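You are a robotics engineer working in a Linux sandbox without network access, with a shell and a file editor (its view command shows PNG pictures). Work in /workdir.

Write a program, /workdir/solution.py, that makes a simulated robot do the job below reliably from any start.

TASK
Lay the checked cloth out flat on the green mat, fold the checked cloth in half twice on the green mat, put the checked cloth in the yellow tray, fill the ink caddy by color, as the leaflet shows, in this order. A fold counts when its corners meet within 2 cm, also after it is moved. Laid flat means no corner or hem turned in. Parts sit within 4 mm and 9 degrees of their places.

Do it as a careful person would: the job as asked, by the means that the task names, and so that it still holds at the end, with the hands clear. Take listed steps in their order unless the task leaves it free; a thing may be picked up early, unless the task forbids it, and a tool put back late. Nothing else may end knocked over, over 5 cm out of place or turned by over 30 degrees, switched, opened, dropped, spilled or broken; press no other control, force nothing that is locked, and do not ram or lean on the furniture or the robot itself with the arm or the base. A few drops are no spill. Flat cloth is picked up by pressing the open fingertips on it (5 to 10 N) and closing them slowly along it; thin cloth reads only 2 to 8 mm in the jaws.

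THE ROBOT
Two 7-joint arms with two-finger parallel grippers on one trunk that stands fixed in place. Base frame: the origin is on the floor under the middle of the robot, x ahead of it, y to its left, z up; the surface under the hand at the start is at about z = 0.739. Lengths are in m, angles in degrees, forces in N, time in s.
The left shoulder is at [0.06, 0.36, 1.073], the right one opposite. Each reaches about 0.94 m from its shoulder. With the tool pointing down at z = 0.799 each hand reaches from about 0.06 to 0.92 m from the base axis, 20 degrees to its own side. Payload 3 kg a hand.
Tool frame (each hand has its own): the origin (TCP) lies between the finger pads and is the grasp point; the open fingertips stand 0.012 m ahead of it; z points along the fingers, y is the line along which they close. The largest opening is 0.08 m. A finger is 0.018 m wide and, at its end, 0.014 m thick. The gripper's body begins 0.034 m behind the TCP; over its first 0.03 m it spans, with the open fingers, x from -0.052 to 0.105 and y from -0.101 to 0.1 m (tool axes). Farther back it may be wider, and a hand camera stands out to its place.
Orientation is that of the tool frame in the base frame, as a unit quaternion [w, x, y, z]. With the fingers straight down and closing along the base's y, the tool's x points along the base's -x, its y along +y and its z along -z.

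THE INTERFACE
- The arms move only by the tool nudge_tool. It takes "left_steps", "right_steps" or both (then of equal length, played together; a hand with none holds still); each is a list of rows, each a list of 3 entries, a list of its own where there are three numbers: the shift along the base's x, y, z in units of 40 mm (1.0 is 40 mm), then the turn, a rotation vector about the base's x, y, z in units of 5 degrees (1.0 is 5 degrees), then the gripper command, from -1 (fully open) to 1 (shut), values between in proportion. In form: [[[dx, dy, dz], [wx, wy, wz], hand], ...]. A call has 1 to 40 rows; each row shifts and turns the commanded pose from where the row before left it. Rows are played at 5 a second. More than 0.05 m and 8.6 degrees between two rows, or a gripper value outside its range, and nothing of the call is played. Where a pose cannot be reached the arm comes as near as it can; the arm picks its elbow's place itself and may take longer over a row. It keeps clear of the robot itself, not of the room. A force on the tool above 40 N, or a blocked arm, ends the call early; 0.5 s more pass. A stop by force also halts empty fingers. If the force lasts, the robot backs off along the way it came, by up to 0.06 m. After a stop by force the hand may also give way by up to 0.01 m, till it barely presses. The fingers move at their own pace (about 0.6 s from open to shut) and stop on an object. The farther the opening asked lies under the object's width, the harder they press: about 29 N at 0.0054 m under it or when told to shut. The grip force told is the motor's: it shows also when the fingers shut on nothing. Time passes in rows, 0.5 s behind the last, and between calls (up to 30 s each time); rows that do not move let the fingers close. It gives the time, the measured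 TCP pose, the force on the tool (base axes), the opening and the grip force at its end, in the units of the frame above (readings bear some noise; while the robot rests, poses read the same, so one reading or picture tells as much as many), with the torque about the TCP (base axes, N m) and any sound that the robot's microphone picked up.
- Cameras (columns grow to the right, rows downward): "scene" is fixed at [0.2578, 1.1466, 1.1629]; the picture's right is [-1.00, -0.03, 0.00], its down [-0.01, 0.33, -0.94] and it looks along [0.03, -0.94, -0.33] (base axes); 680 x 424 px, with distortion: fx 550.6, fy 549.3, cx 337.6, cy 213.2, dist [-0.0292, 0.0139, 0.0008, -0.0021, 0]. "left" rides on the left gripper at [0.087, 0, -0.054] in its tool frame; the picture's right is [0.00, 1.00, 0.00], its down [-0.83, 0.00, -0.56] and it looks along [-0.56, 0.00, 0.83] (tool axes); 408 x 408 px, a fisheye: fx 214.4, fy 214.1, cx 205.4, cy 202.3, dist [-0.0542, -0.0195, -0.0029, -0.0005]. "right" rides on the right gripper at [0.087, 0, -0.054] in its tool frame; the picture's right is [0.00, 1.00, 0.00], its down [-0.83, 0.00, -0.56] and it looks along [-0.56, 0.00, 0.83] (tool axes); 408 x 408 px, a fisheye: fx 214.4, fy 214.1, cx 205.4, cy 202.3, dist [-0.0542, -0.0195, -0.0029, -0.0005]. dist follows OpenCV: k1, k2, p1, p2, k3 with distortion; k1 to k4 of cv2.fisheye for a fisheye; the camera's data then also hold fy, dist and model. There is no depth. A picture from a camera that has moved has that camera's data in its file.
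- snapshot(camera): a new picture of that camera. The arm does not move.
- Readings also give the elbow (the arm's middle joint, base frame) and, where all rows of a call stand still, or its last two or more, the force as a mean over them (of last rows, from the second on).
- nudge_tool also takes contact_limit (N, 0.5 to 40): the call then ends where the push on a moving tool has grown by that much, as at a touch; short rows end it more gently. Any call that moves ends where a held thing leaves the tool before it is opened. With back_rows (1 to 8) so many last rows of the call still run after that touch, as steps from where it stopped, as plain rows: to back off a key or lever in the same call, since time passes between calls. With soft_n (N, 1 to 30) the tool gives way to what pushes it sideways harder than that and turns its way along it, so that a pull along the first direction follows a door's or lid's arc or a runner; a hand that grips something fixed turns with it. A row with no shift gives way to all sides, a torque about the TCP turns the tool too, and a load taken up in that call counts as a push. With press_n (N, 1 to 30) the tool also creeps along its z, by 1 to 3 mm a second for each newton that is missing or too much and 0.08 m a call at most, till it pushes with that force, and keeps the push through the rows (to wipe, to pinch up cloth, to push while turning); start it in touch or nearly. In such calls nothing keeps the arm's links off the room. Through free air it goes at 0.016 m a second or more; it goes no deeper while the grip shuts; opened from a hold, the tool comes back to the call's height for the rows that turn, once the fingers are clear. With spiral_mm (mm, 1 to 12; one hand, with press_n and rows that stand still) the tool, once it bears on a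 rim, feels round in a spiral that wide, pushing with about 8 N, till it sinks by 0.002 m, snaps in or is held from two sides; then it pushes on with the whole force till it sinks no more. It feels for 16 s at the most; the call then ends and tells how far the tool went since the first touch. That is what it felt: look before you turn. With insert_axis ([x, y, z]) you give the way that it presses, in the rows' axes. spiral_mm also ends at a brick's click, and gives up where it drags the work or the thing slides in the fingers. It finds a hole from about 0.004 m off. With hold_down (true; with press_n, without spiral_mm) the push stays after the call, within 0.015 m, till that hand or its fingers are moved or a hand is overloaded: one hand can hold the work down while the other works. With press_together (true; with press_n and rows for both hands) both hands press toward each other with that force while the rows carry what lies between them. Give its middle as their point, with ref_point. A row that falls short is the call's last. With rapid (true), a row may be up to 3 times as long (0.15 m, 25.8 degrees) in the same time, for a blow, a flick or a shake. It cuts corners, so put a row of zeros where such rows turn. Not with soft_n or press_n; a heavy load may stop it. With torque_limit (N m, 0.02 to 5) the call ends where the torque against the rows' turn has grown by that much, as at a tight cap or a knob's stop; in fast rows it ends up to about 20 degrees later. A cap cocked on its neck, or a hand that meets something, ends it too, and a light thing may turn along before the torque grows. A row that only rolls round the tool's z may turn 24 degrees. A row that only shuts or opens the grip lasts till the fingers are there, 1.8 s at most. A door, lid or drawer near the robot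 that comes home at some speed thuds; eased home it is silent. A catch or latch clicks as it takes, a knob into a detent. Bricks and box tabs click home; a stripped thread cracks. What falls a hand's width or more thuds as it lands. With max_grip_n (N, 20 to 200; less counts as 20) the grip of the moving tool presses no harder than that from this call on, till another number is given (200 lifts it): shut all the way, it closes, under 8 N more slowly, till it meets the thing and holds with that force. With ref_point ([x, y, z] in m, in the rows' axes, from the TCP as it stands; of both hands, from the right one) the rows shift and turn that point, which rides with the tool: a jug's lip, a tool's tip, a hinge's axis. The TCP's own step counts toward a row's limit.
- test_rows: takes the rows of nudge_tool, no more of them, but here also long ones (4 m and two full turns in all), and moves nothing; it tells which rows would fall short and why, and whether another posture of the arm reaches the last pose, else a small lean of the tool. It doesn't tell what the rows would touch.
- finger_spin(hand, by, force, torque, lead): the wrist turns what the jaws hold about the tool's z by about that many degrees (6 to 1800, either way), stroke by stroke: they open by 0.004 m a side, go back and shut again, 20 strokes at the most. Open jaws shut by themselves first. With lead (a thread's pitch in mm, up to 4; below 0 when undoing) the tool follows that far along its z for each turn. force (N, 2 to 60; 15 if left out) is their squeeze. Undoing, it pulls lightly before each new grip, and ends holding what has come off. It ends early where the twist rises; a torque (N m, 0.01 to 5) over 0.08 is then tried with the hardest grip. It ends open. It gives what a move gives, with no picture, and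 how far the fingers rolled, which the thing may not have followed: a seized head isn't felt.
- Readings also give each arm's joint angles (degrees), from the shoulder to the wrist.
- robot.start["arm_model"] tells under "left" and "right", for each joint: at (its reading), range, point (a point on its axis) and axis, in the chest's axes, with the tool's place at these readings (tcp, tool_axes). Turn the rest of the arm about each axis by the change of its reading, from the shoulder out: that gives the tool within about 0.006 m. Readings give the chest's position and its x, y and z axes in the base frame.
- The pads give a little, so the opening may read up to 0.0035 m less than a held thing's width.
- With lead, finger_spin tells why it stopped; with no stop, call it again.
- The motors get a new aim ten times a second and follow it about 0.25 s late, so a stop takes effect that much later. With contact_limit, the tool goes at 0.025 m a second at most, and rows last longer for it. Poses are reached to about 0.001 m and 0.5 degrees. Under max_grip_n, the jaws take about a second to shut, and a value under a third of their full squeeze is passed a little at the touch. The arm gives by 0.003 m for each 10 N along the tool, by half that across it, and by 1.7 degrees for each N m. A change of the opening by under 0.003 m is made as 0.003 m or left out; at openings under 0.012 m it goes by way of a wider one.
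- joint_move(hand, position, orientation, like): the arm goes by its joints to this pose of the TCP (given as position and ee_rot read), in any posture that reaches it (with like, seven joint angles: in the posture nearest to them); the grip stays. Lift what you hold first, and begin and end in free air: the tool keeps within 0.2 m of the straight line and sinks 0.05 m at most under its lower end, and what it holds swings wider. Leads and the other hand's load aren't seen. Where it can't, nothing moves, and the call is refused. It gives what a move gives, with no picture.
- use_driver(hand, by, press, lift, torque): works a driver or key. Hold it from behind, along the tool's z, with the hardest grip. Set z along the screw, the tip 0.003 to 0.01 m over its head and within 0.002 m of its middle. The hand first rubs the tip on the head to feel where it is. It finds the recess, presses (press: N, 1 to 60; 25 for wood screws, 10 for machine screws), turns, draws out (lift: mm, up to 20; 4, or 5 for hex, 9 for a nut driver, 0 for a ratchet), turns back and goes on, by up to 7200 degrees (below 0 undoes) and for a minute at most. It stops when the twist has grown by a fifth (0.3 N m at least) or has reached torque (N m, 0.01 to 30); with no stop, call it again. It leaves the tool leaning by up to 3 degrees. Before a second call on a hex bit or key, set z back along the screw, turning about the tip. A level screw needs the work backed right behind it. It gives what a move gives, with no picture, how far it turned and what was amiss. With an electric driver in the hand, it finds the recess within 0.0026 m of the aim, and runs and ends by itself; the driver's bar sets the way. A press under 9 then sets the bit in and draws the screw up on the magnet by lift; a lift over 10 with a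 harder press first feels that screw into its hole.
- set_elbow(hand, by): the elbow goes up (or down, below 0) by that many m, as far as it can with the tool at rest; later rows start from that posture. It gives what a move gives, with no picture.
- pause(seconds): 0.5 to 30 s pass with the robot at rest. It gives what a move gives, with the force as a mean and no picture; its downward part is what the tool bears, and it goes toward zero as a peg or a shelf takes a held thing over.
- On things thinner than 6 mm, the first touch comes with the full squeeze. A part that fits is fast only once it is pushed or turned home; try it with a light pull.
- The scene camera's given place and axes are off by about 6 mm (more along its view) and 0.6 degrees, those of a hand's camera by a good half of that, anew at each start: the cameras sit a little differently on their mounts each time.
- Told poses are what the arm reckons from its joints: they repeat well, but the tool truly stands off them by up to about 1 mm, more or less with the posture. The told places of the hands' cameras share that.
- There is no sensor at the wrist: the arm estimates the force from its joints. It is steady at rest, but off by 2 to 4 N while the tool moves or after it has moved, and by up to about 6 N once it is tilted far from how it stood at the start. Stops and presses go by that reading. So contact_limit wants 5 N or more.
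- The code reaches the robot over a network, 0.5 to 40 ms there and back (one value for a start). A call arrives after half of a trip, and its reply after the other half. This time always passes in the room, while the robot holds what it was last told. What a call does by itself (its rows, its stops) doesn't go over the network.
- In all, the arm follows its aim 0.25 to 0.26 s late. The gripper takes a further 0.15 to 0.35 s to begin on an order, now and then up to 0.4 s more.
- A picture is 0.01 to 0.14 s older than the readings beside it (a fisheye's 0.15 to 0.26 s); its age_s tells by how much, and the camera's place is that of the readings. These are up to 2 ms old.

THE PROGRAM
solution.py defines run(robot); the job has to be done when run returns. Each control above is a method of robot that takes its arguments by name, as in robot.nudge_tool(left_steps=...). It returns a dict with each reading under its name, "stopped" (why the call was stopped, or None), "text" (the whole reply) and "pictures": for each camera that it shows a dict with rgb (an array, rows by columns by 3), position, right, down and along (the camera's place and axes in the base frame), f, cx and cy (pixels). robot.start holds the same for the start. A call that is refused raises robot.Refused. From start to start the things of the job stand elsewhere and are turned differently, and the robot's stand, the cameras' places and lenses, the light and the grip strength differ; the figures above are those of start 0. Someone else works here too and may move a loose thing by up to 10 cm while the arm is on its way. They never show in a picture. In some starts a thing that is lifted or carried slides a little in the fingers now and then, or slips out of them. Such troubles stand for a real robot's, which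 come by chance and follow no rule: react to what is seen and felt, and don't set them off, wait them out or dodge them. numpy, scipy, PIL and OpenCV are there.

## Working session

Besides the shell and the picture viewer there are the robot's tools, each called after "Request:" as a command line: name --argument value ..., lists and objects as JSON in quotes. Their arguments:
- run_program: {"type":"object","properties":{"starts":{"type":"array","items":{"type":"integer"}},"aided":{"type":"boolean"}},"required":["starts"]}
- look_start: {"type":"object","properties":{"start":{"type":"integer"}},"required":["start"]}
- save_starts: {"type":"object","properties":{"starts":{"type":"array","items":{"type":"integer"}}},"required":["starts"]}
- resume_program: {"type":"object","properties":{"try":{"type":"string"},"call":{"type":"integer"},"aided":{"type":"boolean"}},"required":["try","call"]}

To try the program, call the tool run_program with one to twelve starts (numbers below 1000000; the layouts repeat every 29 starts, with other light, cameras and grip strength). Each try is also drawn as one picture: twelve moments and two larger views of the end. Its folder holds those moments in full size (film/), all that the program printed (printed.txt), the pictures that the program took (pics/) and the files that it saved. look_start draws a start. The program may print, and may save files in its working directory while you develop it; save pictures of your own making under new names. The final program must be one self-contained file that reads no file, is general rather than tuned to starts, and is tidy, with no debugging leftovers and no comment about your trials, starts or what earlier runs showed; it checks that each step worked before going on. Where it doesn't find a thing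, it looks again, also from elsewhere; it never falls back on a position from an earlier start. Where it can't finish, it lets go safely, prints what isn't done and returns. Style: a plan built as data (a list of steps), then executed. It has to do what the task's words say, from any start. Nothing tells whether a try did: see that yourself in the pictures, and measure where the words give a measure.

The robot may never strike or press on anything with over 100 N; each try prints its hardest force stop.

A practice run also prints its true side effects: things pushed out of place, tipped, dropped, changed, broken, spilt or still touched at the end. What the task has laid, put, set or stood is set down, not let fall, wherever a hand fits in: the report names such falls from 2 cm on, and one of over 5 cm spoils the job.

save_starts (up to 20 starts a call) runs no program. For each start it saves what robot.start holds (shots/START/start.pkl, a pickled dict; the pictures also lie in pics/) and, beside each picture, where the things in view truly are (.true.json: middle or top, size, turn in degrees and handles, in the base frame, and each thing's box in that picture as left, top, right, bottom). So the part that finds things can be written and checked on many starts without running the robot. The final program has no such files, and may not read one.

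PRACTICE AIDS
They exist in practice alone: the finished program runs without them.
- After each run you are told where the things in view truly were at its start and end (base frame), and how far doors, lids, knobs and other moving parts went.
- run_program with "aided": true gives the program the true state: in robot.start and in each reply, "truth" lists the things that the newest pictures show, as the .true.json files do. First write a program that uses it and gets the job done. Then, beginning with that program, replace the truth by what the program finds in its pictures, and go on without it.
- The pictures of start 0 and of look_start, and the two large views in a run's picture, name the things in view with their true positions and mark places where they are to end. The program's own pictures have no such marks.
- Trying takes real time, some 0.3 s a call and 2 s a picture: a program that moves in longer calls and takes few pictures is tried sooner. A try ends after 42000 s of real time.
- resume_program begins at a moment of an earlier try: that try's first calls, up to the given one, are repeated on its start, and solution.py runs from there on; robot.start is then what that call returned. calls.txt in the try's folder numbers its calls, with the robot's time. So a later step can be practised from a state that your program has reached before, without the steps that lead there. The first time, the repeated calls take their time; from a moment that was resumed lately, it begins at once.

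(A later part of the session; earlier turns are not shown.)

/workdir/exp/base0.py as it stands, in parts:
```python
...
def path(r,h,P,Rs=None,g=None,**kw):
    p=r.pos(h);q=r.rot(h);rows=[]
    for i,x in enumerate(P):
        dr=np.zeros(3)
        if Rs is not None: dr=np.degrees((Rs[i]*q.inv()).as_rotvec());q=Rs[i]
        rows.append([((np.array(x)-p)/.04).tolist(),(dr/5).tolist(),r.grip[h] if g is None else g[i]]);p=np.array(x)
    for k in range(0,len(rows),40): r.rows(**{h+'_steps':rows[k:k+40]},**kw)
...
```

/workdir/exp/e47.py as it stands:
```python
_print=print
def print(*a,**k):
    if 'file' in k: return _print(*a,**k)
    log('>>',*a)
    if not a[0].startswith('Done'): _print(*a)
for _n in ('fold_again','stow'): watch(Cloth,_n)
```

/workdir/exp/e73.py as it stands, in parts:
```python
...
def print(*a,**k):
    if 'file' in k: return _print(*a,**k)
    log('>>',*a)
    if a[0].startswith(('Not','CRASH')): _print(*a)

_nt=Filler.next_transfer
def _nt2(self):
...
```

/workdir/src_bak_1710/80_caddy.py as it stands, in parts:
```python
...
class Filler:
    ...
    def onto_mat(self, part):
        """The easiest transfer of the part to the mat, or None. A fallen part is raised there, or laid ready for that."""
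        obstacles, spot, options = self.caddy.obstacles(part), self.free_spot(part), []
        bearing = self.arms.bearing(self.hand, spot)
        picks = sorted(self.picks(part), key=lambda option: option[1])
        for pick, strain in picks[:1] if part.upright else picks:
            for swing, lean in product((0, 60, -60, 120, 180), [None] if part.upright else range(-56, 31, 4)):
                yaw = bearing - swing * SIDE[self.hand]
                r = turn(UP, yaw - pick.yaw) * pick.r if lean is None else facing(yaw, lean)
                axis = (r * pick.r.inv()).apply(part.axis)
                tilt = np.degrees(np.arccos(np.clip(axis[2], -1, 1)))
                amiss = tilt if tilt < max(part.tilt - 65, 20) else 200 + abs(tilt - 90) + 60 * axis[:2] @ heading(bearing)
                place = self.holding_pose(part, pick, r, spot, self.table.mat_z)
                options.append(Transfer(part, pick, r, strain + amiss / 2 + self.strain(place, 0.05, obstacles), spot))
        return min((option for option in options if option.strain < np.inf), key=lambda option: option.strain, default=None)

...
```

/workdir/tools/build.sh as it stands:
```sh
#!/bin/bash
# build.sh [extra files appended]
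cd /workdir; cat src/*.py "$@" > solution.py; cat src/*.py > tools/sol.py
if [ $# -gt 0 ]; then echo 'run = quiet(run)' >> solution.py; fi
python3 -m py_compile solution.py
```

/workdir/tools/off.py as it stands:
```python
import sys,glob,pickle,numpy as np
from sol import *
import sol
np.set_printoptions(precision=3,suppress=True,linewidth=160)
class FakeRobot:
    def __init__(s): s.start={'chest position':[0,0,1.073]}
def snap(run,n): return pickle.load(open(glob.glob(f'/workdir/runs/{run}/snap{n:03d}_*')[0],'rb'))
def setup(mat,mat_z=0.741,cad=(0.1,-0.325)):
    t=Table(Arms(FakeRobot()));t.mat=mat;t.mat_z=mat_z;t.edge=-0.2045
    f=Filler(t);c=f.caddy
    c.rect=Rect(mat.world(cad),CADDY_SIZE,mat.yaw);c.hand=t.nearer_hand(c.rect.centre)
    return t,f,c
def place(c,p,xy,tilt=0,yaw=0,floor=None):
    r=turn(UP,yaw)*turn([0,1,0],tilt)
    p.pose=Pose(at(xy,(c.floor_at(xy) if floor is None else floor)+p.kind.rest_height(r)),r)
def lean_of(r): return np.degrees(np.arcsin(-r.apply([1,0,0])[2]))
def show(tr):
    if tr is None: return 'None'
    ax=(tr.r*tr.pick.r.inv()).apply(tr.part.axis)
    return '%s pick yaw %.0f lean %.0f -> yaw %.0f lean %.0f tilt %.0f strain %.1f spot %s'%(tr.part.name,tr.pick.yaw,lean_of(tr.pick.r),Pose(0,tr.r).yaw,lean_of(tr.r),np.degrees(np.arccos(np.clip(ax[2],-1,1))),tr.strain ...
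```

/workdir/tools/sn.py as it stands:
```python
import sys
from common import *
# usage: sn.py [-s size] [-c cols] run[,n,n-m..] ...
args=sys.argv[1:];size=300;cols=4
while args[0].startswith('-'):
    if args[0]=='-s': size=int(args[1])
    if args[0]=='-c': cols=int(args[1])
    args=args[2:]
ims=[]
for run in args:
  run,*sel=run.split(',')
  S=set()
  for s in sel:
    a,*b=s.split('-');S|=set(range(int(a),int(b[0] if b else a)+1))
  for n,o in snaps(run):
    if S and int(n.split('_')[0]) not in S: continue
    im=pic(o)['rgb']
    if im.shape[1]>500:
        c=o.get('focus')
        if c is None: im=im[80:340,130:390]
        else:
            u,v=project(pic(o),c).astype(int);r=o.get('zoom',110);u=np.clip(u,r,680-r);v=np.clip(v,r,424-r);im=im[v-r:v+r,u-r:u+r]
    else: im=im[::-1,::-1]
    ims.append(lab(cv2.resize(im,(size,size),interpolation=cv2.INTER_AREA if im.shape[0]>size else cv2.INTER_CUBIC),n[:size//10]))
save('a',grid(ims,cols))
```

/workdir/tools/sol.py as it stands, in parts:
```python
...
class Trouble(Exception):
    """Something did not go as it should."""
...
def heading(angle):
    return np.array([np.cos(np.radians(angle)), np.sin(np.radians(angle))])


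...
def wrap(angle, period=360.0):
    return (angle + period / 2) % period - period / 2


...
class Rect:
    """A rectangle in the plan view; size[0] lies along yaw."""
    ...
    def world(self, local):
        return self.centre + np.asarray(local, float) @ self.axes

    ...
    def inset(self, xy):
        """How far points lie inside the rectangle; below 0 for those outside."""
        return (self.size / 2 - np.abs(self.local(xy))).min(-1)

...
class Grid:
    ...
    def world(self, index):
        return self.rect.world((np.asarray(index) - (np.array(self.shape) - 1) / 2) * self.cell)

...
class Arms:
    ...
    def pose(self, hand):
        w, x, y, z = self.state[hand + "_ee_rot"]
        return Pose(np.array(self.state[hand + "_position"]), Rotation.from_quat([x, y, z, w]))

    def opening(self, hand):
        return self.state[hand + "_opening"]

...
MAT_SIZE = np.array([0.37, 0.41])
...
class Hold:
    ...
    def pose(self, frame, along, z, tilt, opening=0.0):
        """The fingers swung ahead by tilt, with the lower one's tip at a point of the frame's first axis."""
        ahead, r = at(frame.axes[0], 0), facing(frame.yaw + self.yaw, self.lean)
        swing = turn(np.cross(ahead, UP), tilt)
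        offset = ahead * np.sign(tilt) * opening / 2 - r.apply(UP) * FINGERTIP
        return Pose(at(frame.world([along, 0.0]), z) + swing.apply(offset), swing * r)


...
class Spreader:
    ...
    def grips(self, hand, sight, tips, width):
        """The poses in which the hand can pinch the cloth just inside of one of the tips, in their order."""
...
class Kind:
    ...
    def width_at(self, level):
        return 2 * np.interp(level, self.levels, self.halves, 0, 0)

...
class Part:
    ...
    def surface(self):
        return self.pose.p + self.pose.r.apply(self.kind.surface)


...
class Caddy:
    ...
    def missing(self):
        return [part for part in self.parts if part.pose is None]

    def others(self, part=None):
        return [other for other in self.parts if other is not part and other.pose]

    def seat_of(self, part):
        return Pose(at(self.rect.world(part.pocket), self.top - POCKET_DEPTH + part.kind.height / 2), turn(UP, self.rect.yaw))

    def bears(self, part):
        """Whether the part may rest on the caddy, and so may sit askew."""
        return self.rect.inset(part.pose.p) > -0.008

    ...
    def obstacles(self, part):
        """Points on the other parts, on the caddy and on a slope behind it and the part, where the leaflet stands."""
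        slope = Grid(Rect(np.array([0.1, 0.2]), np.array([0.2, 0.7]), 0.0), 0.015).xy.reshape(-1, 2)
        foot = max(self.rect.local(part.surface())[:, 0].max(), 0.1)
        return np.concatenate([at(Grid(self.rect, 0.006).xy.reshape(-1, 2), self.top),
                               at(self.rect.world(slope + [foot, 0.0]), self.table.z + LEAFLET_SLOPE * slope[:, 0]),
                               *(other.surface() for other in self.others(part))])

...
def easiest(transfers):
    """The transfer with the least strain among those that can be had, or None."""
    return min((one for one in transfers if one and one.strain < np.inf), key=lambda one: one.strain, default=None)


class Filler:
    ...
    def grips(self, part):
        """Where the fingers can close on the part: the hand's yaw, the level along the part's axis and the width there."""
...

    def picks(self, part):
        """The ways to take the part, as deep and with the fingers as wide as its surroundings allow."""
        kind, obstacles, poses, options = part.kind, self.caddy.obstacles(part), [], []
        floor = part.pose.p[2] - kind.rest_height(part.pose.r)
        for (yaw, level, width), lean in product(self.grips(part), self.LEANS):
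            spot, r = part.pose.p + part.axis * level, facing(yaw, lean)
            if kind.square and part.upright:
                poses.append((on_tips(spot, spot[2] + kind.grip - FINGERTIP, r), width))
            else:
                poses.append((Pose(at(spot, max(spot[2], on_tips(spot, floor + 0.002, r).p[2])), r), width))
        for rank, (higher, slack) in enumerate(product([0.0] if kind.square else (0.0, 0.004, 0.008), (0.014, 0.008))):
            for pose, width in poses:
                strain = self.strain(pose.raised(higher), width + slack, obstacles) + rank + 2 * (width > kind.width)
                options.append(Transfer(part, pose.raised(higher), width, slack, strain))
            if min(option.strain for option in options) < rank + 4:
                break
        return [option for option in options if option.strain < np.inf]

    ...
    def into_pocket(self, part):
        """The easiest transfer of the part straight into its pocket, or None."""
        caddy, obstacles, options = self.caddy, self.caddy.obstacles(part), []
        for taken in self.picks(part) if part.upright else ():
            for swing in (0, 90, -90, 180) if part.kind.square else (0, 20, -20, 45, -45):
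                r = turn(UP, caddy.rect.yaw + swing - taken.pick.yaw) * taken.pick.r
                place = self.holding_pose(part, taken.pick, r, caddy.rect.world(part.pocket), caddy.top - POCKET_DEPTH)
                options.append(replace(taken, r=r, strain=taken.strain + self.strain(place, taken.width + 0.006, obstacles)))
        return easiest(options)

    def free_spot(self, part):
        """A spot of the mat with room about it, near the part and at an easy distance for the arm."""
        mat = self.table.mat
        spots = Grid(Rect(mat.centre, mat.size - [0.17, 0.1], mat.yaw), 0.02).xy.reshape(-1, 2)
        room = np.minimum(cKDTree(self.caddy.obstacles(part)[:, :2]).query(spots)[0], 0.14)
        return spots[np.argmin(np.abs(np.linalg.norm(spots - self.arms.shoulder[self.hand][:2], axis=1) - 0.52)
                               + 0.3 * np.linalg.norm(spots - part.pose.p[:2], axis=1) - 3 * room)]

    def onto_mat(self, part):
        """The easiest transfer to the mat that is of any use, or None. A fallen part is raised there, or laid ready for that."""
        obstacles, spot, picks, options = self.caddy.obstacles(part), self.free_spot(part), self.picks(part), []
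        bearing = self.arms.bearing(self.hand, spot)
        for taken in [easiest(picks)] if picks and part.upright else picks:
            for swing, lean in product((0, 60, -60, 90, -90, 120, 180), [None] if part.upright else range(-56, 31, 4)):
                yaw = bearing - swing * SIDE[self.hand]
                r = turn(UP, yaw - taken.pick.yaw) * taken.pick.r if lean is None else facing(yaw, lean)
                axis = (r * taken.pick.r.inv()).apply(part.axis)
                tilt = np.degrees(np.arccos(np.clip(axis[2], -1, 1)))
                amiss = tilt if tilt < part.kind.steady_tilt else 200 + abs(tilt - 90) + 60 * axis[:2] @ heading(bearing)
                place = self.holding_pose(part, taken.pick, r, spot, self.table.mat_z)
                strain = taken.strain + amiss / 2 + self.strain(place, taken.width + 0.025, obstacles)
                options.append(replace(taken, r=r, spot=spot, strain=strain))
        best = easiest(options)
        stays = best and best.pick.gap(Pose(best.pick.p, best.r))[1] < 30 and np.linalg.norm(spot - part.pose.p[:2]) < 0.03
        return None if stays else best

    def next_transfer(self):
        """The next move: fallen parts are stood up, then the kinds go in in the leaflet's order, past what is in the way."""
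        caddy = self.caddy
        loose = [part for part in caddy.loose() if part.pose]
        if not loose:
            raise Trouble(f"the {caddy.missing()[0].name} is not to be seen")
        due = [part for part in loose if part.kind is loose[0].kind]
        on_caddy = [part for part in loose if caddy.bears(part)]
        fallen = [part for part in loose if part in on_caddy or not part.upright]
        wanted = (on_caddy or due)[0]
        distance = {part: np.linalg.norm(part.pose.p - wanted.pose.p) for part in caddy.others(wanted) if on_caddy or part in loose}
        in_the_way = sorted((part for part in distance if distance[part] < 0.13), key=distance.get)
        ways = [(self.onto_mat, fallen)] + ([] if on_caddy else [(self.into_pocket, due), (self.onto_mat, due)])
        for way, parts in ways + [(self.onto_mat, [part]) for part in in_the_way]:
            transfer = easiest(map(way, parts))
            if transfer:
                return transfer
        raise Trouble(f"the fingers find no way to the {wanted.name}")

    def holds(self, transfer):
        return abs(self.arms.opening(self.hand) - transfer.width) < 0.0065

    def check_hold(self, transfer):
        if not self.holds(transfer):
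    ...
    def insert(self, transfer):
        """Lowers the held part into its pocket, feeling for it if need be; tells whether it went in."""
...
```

```bash
cd /workdir && python3 - <<'E'
import sys
sys.path.insert(0,'tools'); from ed import *
sub('80','''    def picks(self, part):
        """The ways to take the part, as deep and with the fingers as wide as its surroundings allow."""''',
'''    def askew_grips(self, part):
        """Grips along any yaw, as wide as the part is there. The closing fingers turn it more or less into line."""
        spread = (part.surface() - part.pose.p)[:, :2]
        return [(yaw, 0.0, 2 * np.abs(spread @ heading(yaw + 90)).max()) for yaw in self.caddy.rect.yaw + np.arange(0, 360, 15)]

    def picks(self, part, grips):
        """The ways to take the part, as deep and with the fingers as wide as its surroundings allow."""''')
sub('80','in product(self.grips(part), self.LEANS):','in product(grips, self.LEANS):')
sub('80','for taken in self.picks(part) if part.upright else ():','for taken in self.picks(part, self.grips(part)) if part.upright else ():')
sub('80','''        obstacles, spot, picks, options = self.caddy.obstacles(part), self.free_spot(part), self.picks(part), []
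        bearing = self.arms.bearing(self.hand, spot)
        for taken in [easiest(picks)] if picks and part.upright else picks:
            for swing, lean in product((0, 60, -60, 90, -90, 120, 180), [None] if part.upright else range(-56, 31, 4)):
''','''        obstacles, spot, options = self.caddy.obstacles(part), self.free_spot(part), []
        bearing = self.arms.bearing(self.hand, spot)
        picks, leans = self.picks(part, self.grips(part)), range(-56, 31, 4)
        if part.upright or not picks:
            picks, leans = [easiest(picks or self.picks(part, self.askew_grips(part)))], [None]
        for taken in filter(None, picks):
            for swing, lean in product((0, 60, -60, 90, -90, 120, 180), leans):
''')
fn('80','next_transfer','''    def next_transfer(self):
        """The next move: fallen parts are stood up, then the kinds go in in the leaflet's order, past what is in the way."""
        caddy = self.caddy
        loose = [part for part in caddy.loose() if part.pose]
        if not loose:
            raise Trouble(f"the {caddy.missing()[0].name} is not to be seen")
        due = [part for part in loose if part.kind is loose[0].kind]
        fallen = [part for part in loose if caddy.bears(part) or not part.upright]
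        wanted = (fallen or due)[0]
        distance = {part: np.linalg.norm(part.pose.p - wanted.pose.p) for part in caddy.others(wanted) if fallen or part in loose}
        in_the_way = sorted((part for part in distance if distance[part] < 0.14), key=distance.get)
        ways = [(self.onto_mat, fallen)] if fallen else [(self.into_pocket, due), (self.onto_mat, due)]
        for way, parts in ways + [(self.onto_mat, [part]) for part in in_the_way]:
            transfer = easiest(map(way, parts))
            if transfer:
                return transfer
        raise Trouble(f"the fingers find no way to the {wanted.name}")
''')
fn('80','holds','''    def holds(self, transfer):
        kind = transfer.part.kind
        return kind.width_at(kind.grip) - 0.0065 < self.arms.opening(self.hand) < transfer.width + 0.0065
''')
E
tools/build.sh; cd tools; cat > t269.py <<'E'
from off import *
import time
mat=Rect(np.array([0.494,0.043]),MAT_SIZE,2.0)
t,f,c=setup(mat,0.746,(0.097,-0.326))
P=c.parts
for p,xy in zip(P[3:],[(0.471,-0.352),(0.403,-0.217),(0.47,-0.271),(0.347,-0.26),(0.337,-0.377),(0.346,-0.193)]): place(c,p,np.array(xy))
y=P[1];place(c,y,np.array([0.723,-0.264]),90,-17)
for seated in ([0,2],[0],[2],[]):
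    for k in (0,2): P[k].pose=None
    c.seated=[P[k] for k in seated]
    for p in c.seated: p.pose=c.seat_of(p)
    t0=time.time();print(seated,show(f.next_transfer()),round(time.time()-t0,1))
rng=np.random.default_rng(0);res={}
for kind in (1,4,7):
  ok=n=0;bad=[]
  p=P[kind];old=p.pose;y.pose=None
  while n<60:
    loc=np.array([rng.uniform(0.08,0.15),rng.uniform(-0.1,0.1)]);yaw=rng.uniform(0,360)
    place(c,p,c.rect.world(loc),90,yaw,t.z)
    if c.rect.inset(p.surface()).max()>0: continue
    n+=1
    if f.picks(p,f.grips(p)) or f.picks(p,f.askew_grips(p)): ok+=1
    else: bad.append((int(abs(wrap(yaw,180))),int(loc[0]*1000)))
  print(p.name,ok,n,sorted(bad));p.pose=old
E
python3 t269.py; grep -n "" ../runs/134_start269/calls.txt | sed -n '252,264p' | cut -c1-120; cat ../exp/e72.py ../exp/e73.py ../exp/p.py
```

```text
[0, 2] yellow refill pick yaw 2 lean -14 -> yaw -145 lean -14 tilt 90 strain 81.6 spot [ 0.487 -0.057] 0.1
[0] yellow refill pick yaw 2 lean -14 -> yaw -145 lean -14 tilt 90 strain 81.6 spot [ 0.487 -0.057] 0.1
[2] yellow refill pick yaw 2 lean -14 -> yaw -145 lean -14 tilt 90 strain 81.6 spot [ 0.487 -0.057] 0.1
[] yellow refill pick yaw -17 lean 14 -> yaw -145 lean 12 tilt 92 strain 79.1 spot [ 0.487 -0.057] 0.1
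yellow refill 60 60 []
yellow dauber 60 60 []
yellow cube 60 60 []
252:252 397.8 s nudge_tool
253:253 398.5 s nudge_tool
254:254 398.6 s snapshot
255:255 399.4 s nudge_tool
256:256 400.3 s nudge_tool
257:257 402.9 s nudge_tool
258:258 404.0 s nudge_tool
259:259 405.5 s nudge_tool
260:260 406.3 s nudge_tool
261:261 407.7 s nudge_tool
262:262 407.7 s snapshot
263:263 409.8 s nudge_tool
264:264 410.5 s nudge_tool
_mp=make_plan
def make_plan(r):
    p=_mp(r)
    return [p[0],p[5],p[6]]
_rng=np.random.default_rng(START+1000*DROPSEED)
_carry=Filler.carry;_ND=[0]
def _cr(self,transfer,goal):
    t,a,h=self.table,self.arms,self.hand
    if self.caddy.rect.inset(goal.p)>0 and self.holds(transfer) and _rng.random()<0.35 and _ND[0]<4:
        _ND[0]+=1
        tv=t.travel
        def fake(goals,clearance,speed):
            s=a.pose(h);g=goal.raised(max(0,t.z+clearance-goal.p[2]));f=min(_rng.uniform(0.25,1.1),1);n=max(int(s.gap(g)[0]/0.03),int(s.gap(g)[1]/5),5)+1
            w=a.opening(h)+0.02
            a.play({h:[(a.between(h,s,g,min(k/n,1)),w if k>=f*n-1 else 0) for k in range(1,n+4)]})
            a.set_opening([h],0.0);tv(goals,clearance=clearance,speed=speed);a.robot.pause(seconds=2);a.picture(h)
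            T=_tp(transfer.part);log('DROP c%d #%d'%(_CALLS[0],_N[0]),transfer.part.name,'%.2f'%f,mm(np.r_[self.caddy.rect.local(np.array(T['centre'])),T['centre'][2]-t.z]),T['tilt'])
        mr=t.make_room;t.make_room(h,goal.p);t.travel=fake
        try: return _carry(self,transfer,goal)
        finally: del t.travel
    _carry(self,transfer,goal)
Filler.carry=_cr
_mp2=make_plan;_fill=Filler.fill;_LT=[]
def make_plan(r):
    p=_mp2(r);p[1].attempts=18;f=p[1].act
    def act():
        try: f()
        except Trouble as e:
            _LT.append(str(e)+str(_ND[0]))
            if _LT.count(_LT[-1])>=(6 if 'not in the fingers' in str(e) else 3): p[1].attempts=0
            raise
    p[1].act=act
    return p
def print(*a,**k):
    if 'file' in k: return _print(*a,**k)
    log('>>',*a)
    if a[0].startswith(('Not','CRASH')): _print(*a)

_nt=Filler.next_transfer
def _nt2(self):
    if self.arms.state['clock']-self.arms.robot.start.get('clock',0)>CLOCKCAP: raise RuntimeError('clock cap')
    return _nt(self)
Filler.next_transfer=_nt2
DROPSEED=1
CLOCKCAP=1600
```

```bash
cd /workdir && cat exp/devp.py | head -60; tools/build.sh exp/dev.py exp/devc.py exp/devp.py exp/e47.py exp/e72.py
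```

```text
# ---- parts hooks
def _tp(part):
    t = TRUTH.get(part.name.replace('refill', 'ink refill').replace('cube', 'ink cube'))
    return t
def _err(part):
    t = _tp(part)
    return (mm(part.pose.p - t['centre']) + (' tilt %d/%d' % (part.tilt, t['tilt']) if t['tilt'] + part.tilt > 3 else '')) if t and part.pose else '-' if part.pose else 'NONE'
def after(cls, name, f):
    g = getattr(cls, name)
    def _w(self, *a, **k):
        r = g(self, *a, **k); f(self, r, *a); return r
    setattr(cls, name, _w)
_LM = [None]
_bm = best_match
def best_match(*a):
    _LM[0] = _bm(*a); return _LM[0]
_SH = [0]
after(View, 'fit_caddy', lambda s, r, *a: _SH.__setitem__(0, r[1]))
after(Caddy, 'fit_camera', lambda s, r: log('mount', (s.arms.mount[s.hand] * 1000).round(1)))
after(Caddy, 'find', lambda s, r: log('%.0f c%d caddy' % (s.arms.state['clock'], _CALLS[0]), mm(s.table.mat.local(s.rect.centre)), '%.2f' % _SH[0]))
after(Caddy, 'find_parts', lambda s, r: log('%.0f c%d #%d parts' % (s.arms.state['clock'], _CALLS[0], _N[0]), *[_err(p) for p in s.loose()]))
after(Caddy, 'confirm_loose', lambda s, r, p, v, k: (k < 0.5 or not r) and log('%.0f c%d #%d' % (s.arms.state['clock'], _CALLS[0], _N[0]), p.name, r, _err(p), '%.2f %.2f' % (_LM[0].paint, _LM[0].outline), 'yaw %.0f lean %.0f' % (s.arms.pose(s.hand).yaw, np.degrees(np.arcsin(-s.arms.pose(s.hand).r.apply([1, 0, 0])[2])))))
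after(Caddy, 'confirm_seated', lambda s, r, p, v: log('    seated', p.name, r, '%.2f' % (max(w.ring_contrast(s.seat_of(p).raised(0.0105).p) for w in v) if p.kind.square else _LM[0].outline), 'cad %.2f' % _SH[0]))
after(Filler, 'set_down', lambda s, r, *a: log('    set down'))
def _lean(r): return np.degrees(np.arcsin(-r.apply([1,0,0])[2]))
after(Filler, 'next_transfer', lambda s, t: (t.spot is not None or t.slack < 0.01) and log('  T', t.part.name, 'w%d s%d' % (t.width * 1000, t.slack * 1000), 'yaw %d lean %d -> %d %d' % (t.pick.yaw, _lean(t.pick.r), Pose(0, t.r).yaw, _lean(t.r)), 'strain %.1f' % t.strain, t.spot is not None and mm(s.table.mat.local(t.spot))))
```

Request:
resume_program --try "134_start269" --call 262 --aided true

```text
start 269: the program ran to its end; ended at 1284 s after 637 calls; force stops 1, the hardest at 40 N; side effects: none; picture: runs/135_start269/film.png
truly, at the start (base frame, m): checked cloth middle [0.363, 0.378, 0.737], its own corners [[0.259, 0.538, 0.681], [0.272, 0.236, 0.667], [0.502, 0.226, 0.747], [0.503, 0.529, 0.745]], 84% lying open; green mat top [0.494, 0.043, 0.746], turned -88.0 degrees; yellow tray top [0.642, 0.406, 0.748], turned -98.0 degrees; pink ink cube middle [0.347, -0.26, 0.755], turned -90.0 degrees; pink dauber middle [0.471, -0.352, 0.77], turned -20.0 degrees; pink ink refill middle [0.468, -0.221, 0.774], turned -158.0 degrees; yellow ink cube middle [0.337, -0.377, 0.755], turned -72.0 degrees; yellow dauber middle [0.403, -0.217, 0.77], turned -149.0 degrees; yellow ink refill middle [0.386, -0.36, 0.774], turned -98.0 degrees; blue ink cube middle [0.346, -0.193, 0.755], turned -11.0 degrees; blue dauber middle [0.47, -0.271, 0.77], turned -74.0 degrees; blue ink refill middle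 [0.56, -0.392, 0.774], turned -82.0 degrees; oak ink caddy middle [0.603, -0.278, 0.755], turned -88.0 degrees; ink caddy leaflet middle [0.85, -0.051, 0.877], turned -99.0 degrees; yellow tray middle [0.642, 0.406, 0.758], turned -98.0 degrees; folded blue baby t-shirt middle [0.467, 0.636, 0.773]
truly, at the end (base frame, m): checked cloth middle [0.645, 0.41, 0.76], its own corners [[0.567, 0.347, 0.749], [0.567, 0.354, 0.755], [0.57, 0.348, 0.755], [0.578, 0.35, 0.751]], 24% lying open; green mat top [0.494, 0.043, 0.746], turned -88.0 degrees; yellow tray top [0.642, 0.406, 0.748], turned -98.0 degrees; pink ink cube middle [0.549, -0.227, 0.768], turned 91.0 degrees; pink dauber middle [0.604, -0.225, 0.783], turned -23.0 degrees; pink ink refill middle [0.653, -0.223, 0.787], turned -111.0 degrees; yellow ink cube middle [0.55, -0.281, 0.768], turned 2.0 degrees; yellow dauber middle [0.605, -0.278, 0.783], turned -105.0 degrees; yellow ink refill middle [0.655, -0.276, 0.787], turned 178.0 degrees; blue ink cube middle [0.554, -0.334, 0.768], turned -88.0 degrees; blue dauber middle [0.607, -0.332, 0.783], turned -77.0 degrees; blue ink refill middle [0.657, -0.33, 0.787], turned -79.0 degrees; folded blue baby t-shirt middle [0.467, 0.636, 0.773]; folded blue baby t-shirt middle [0.462, 0.63, 0.754]; oak ink caddy middle [0.602, -0.278, 0.755], turned -88.0 degrees; yellow tray middle [0.642, 0.406, 0.758], turned -98.0 degrees
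Trouble: the fingers met something beside the yellow refill
Trouble: the blue refill is not in the fingers as it should be
Trouble: the pink dauber is not in the fingers as it should be
```

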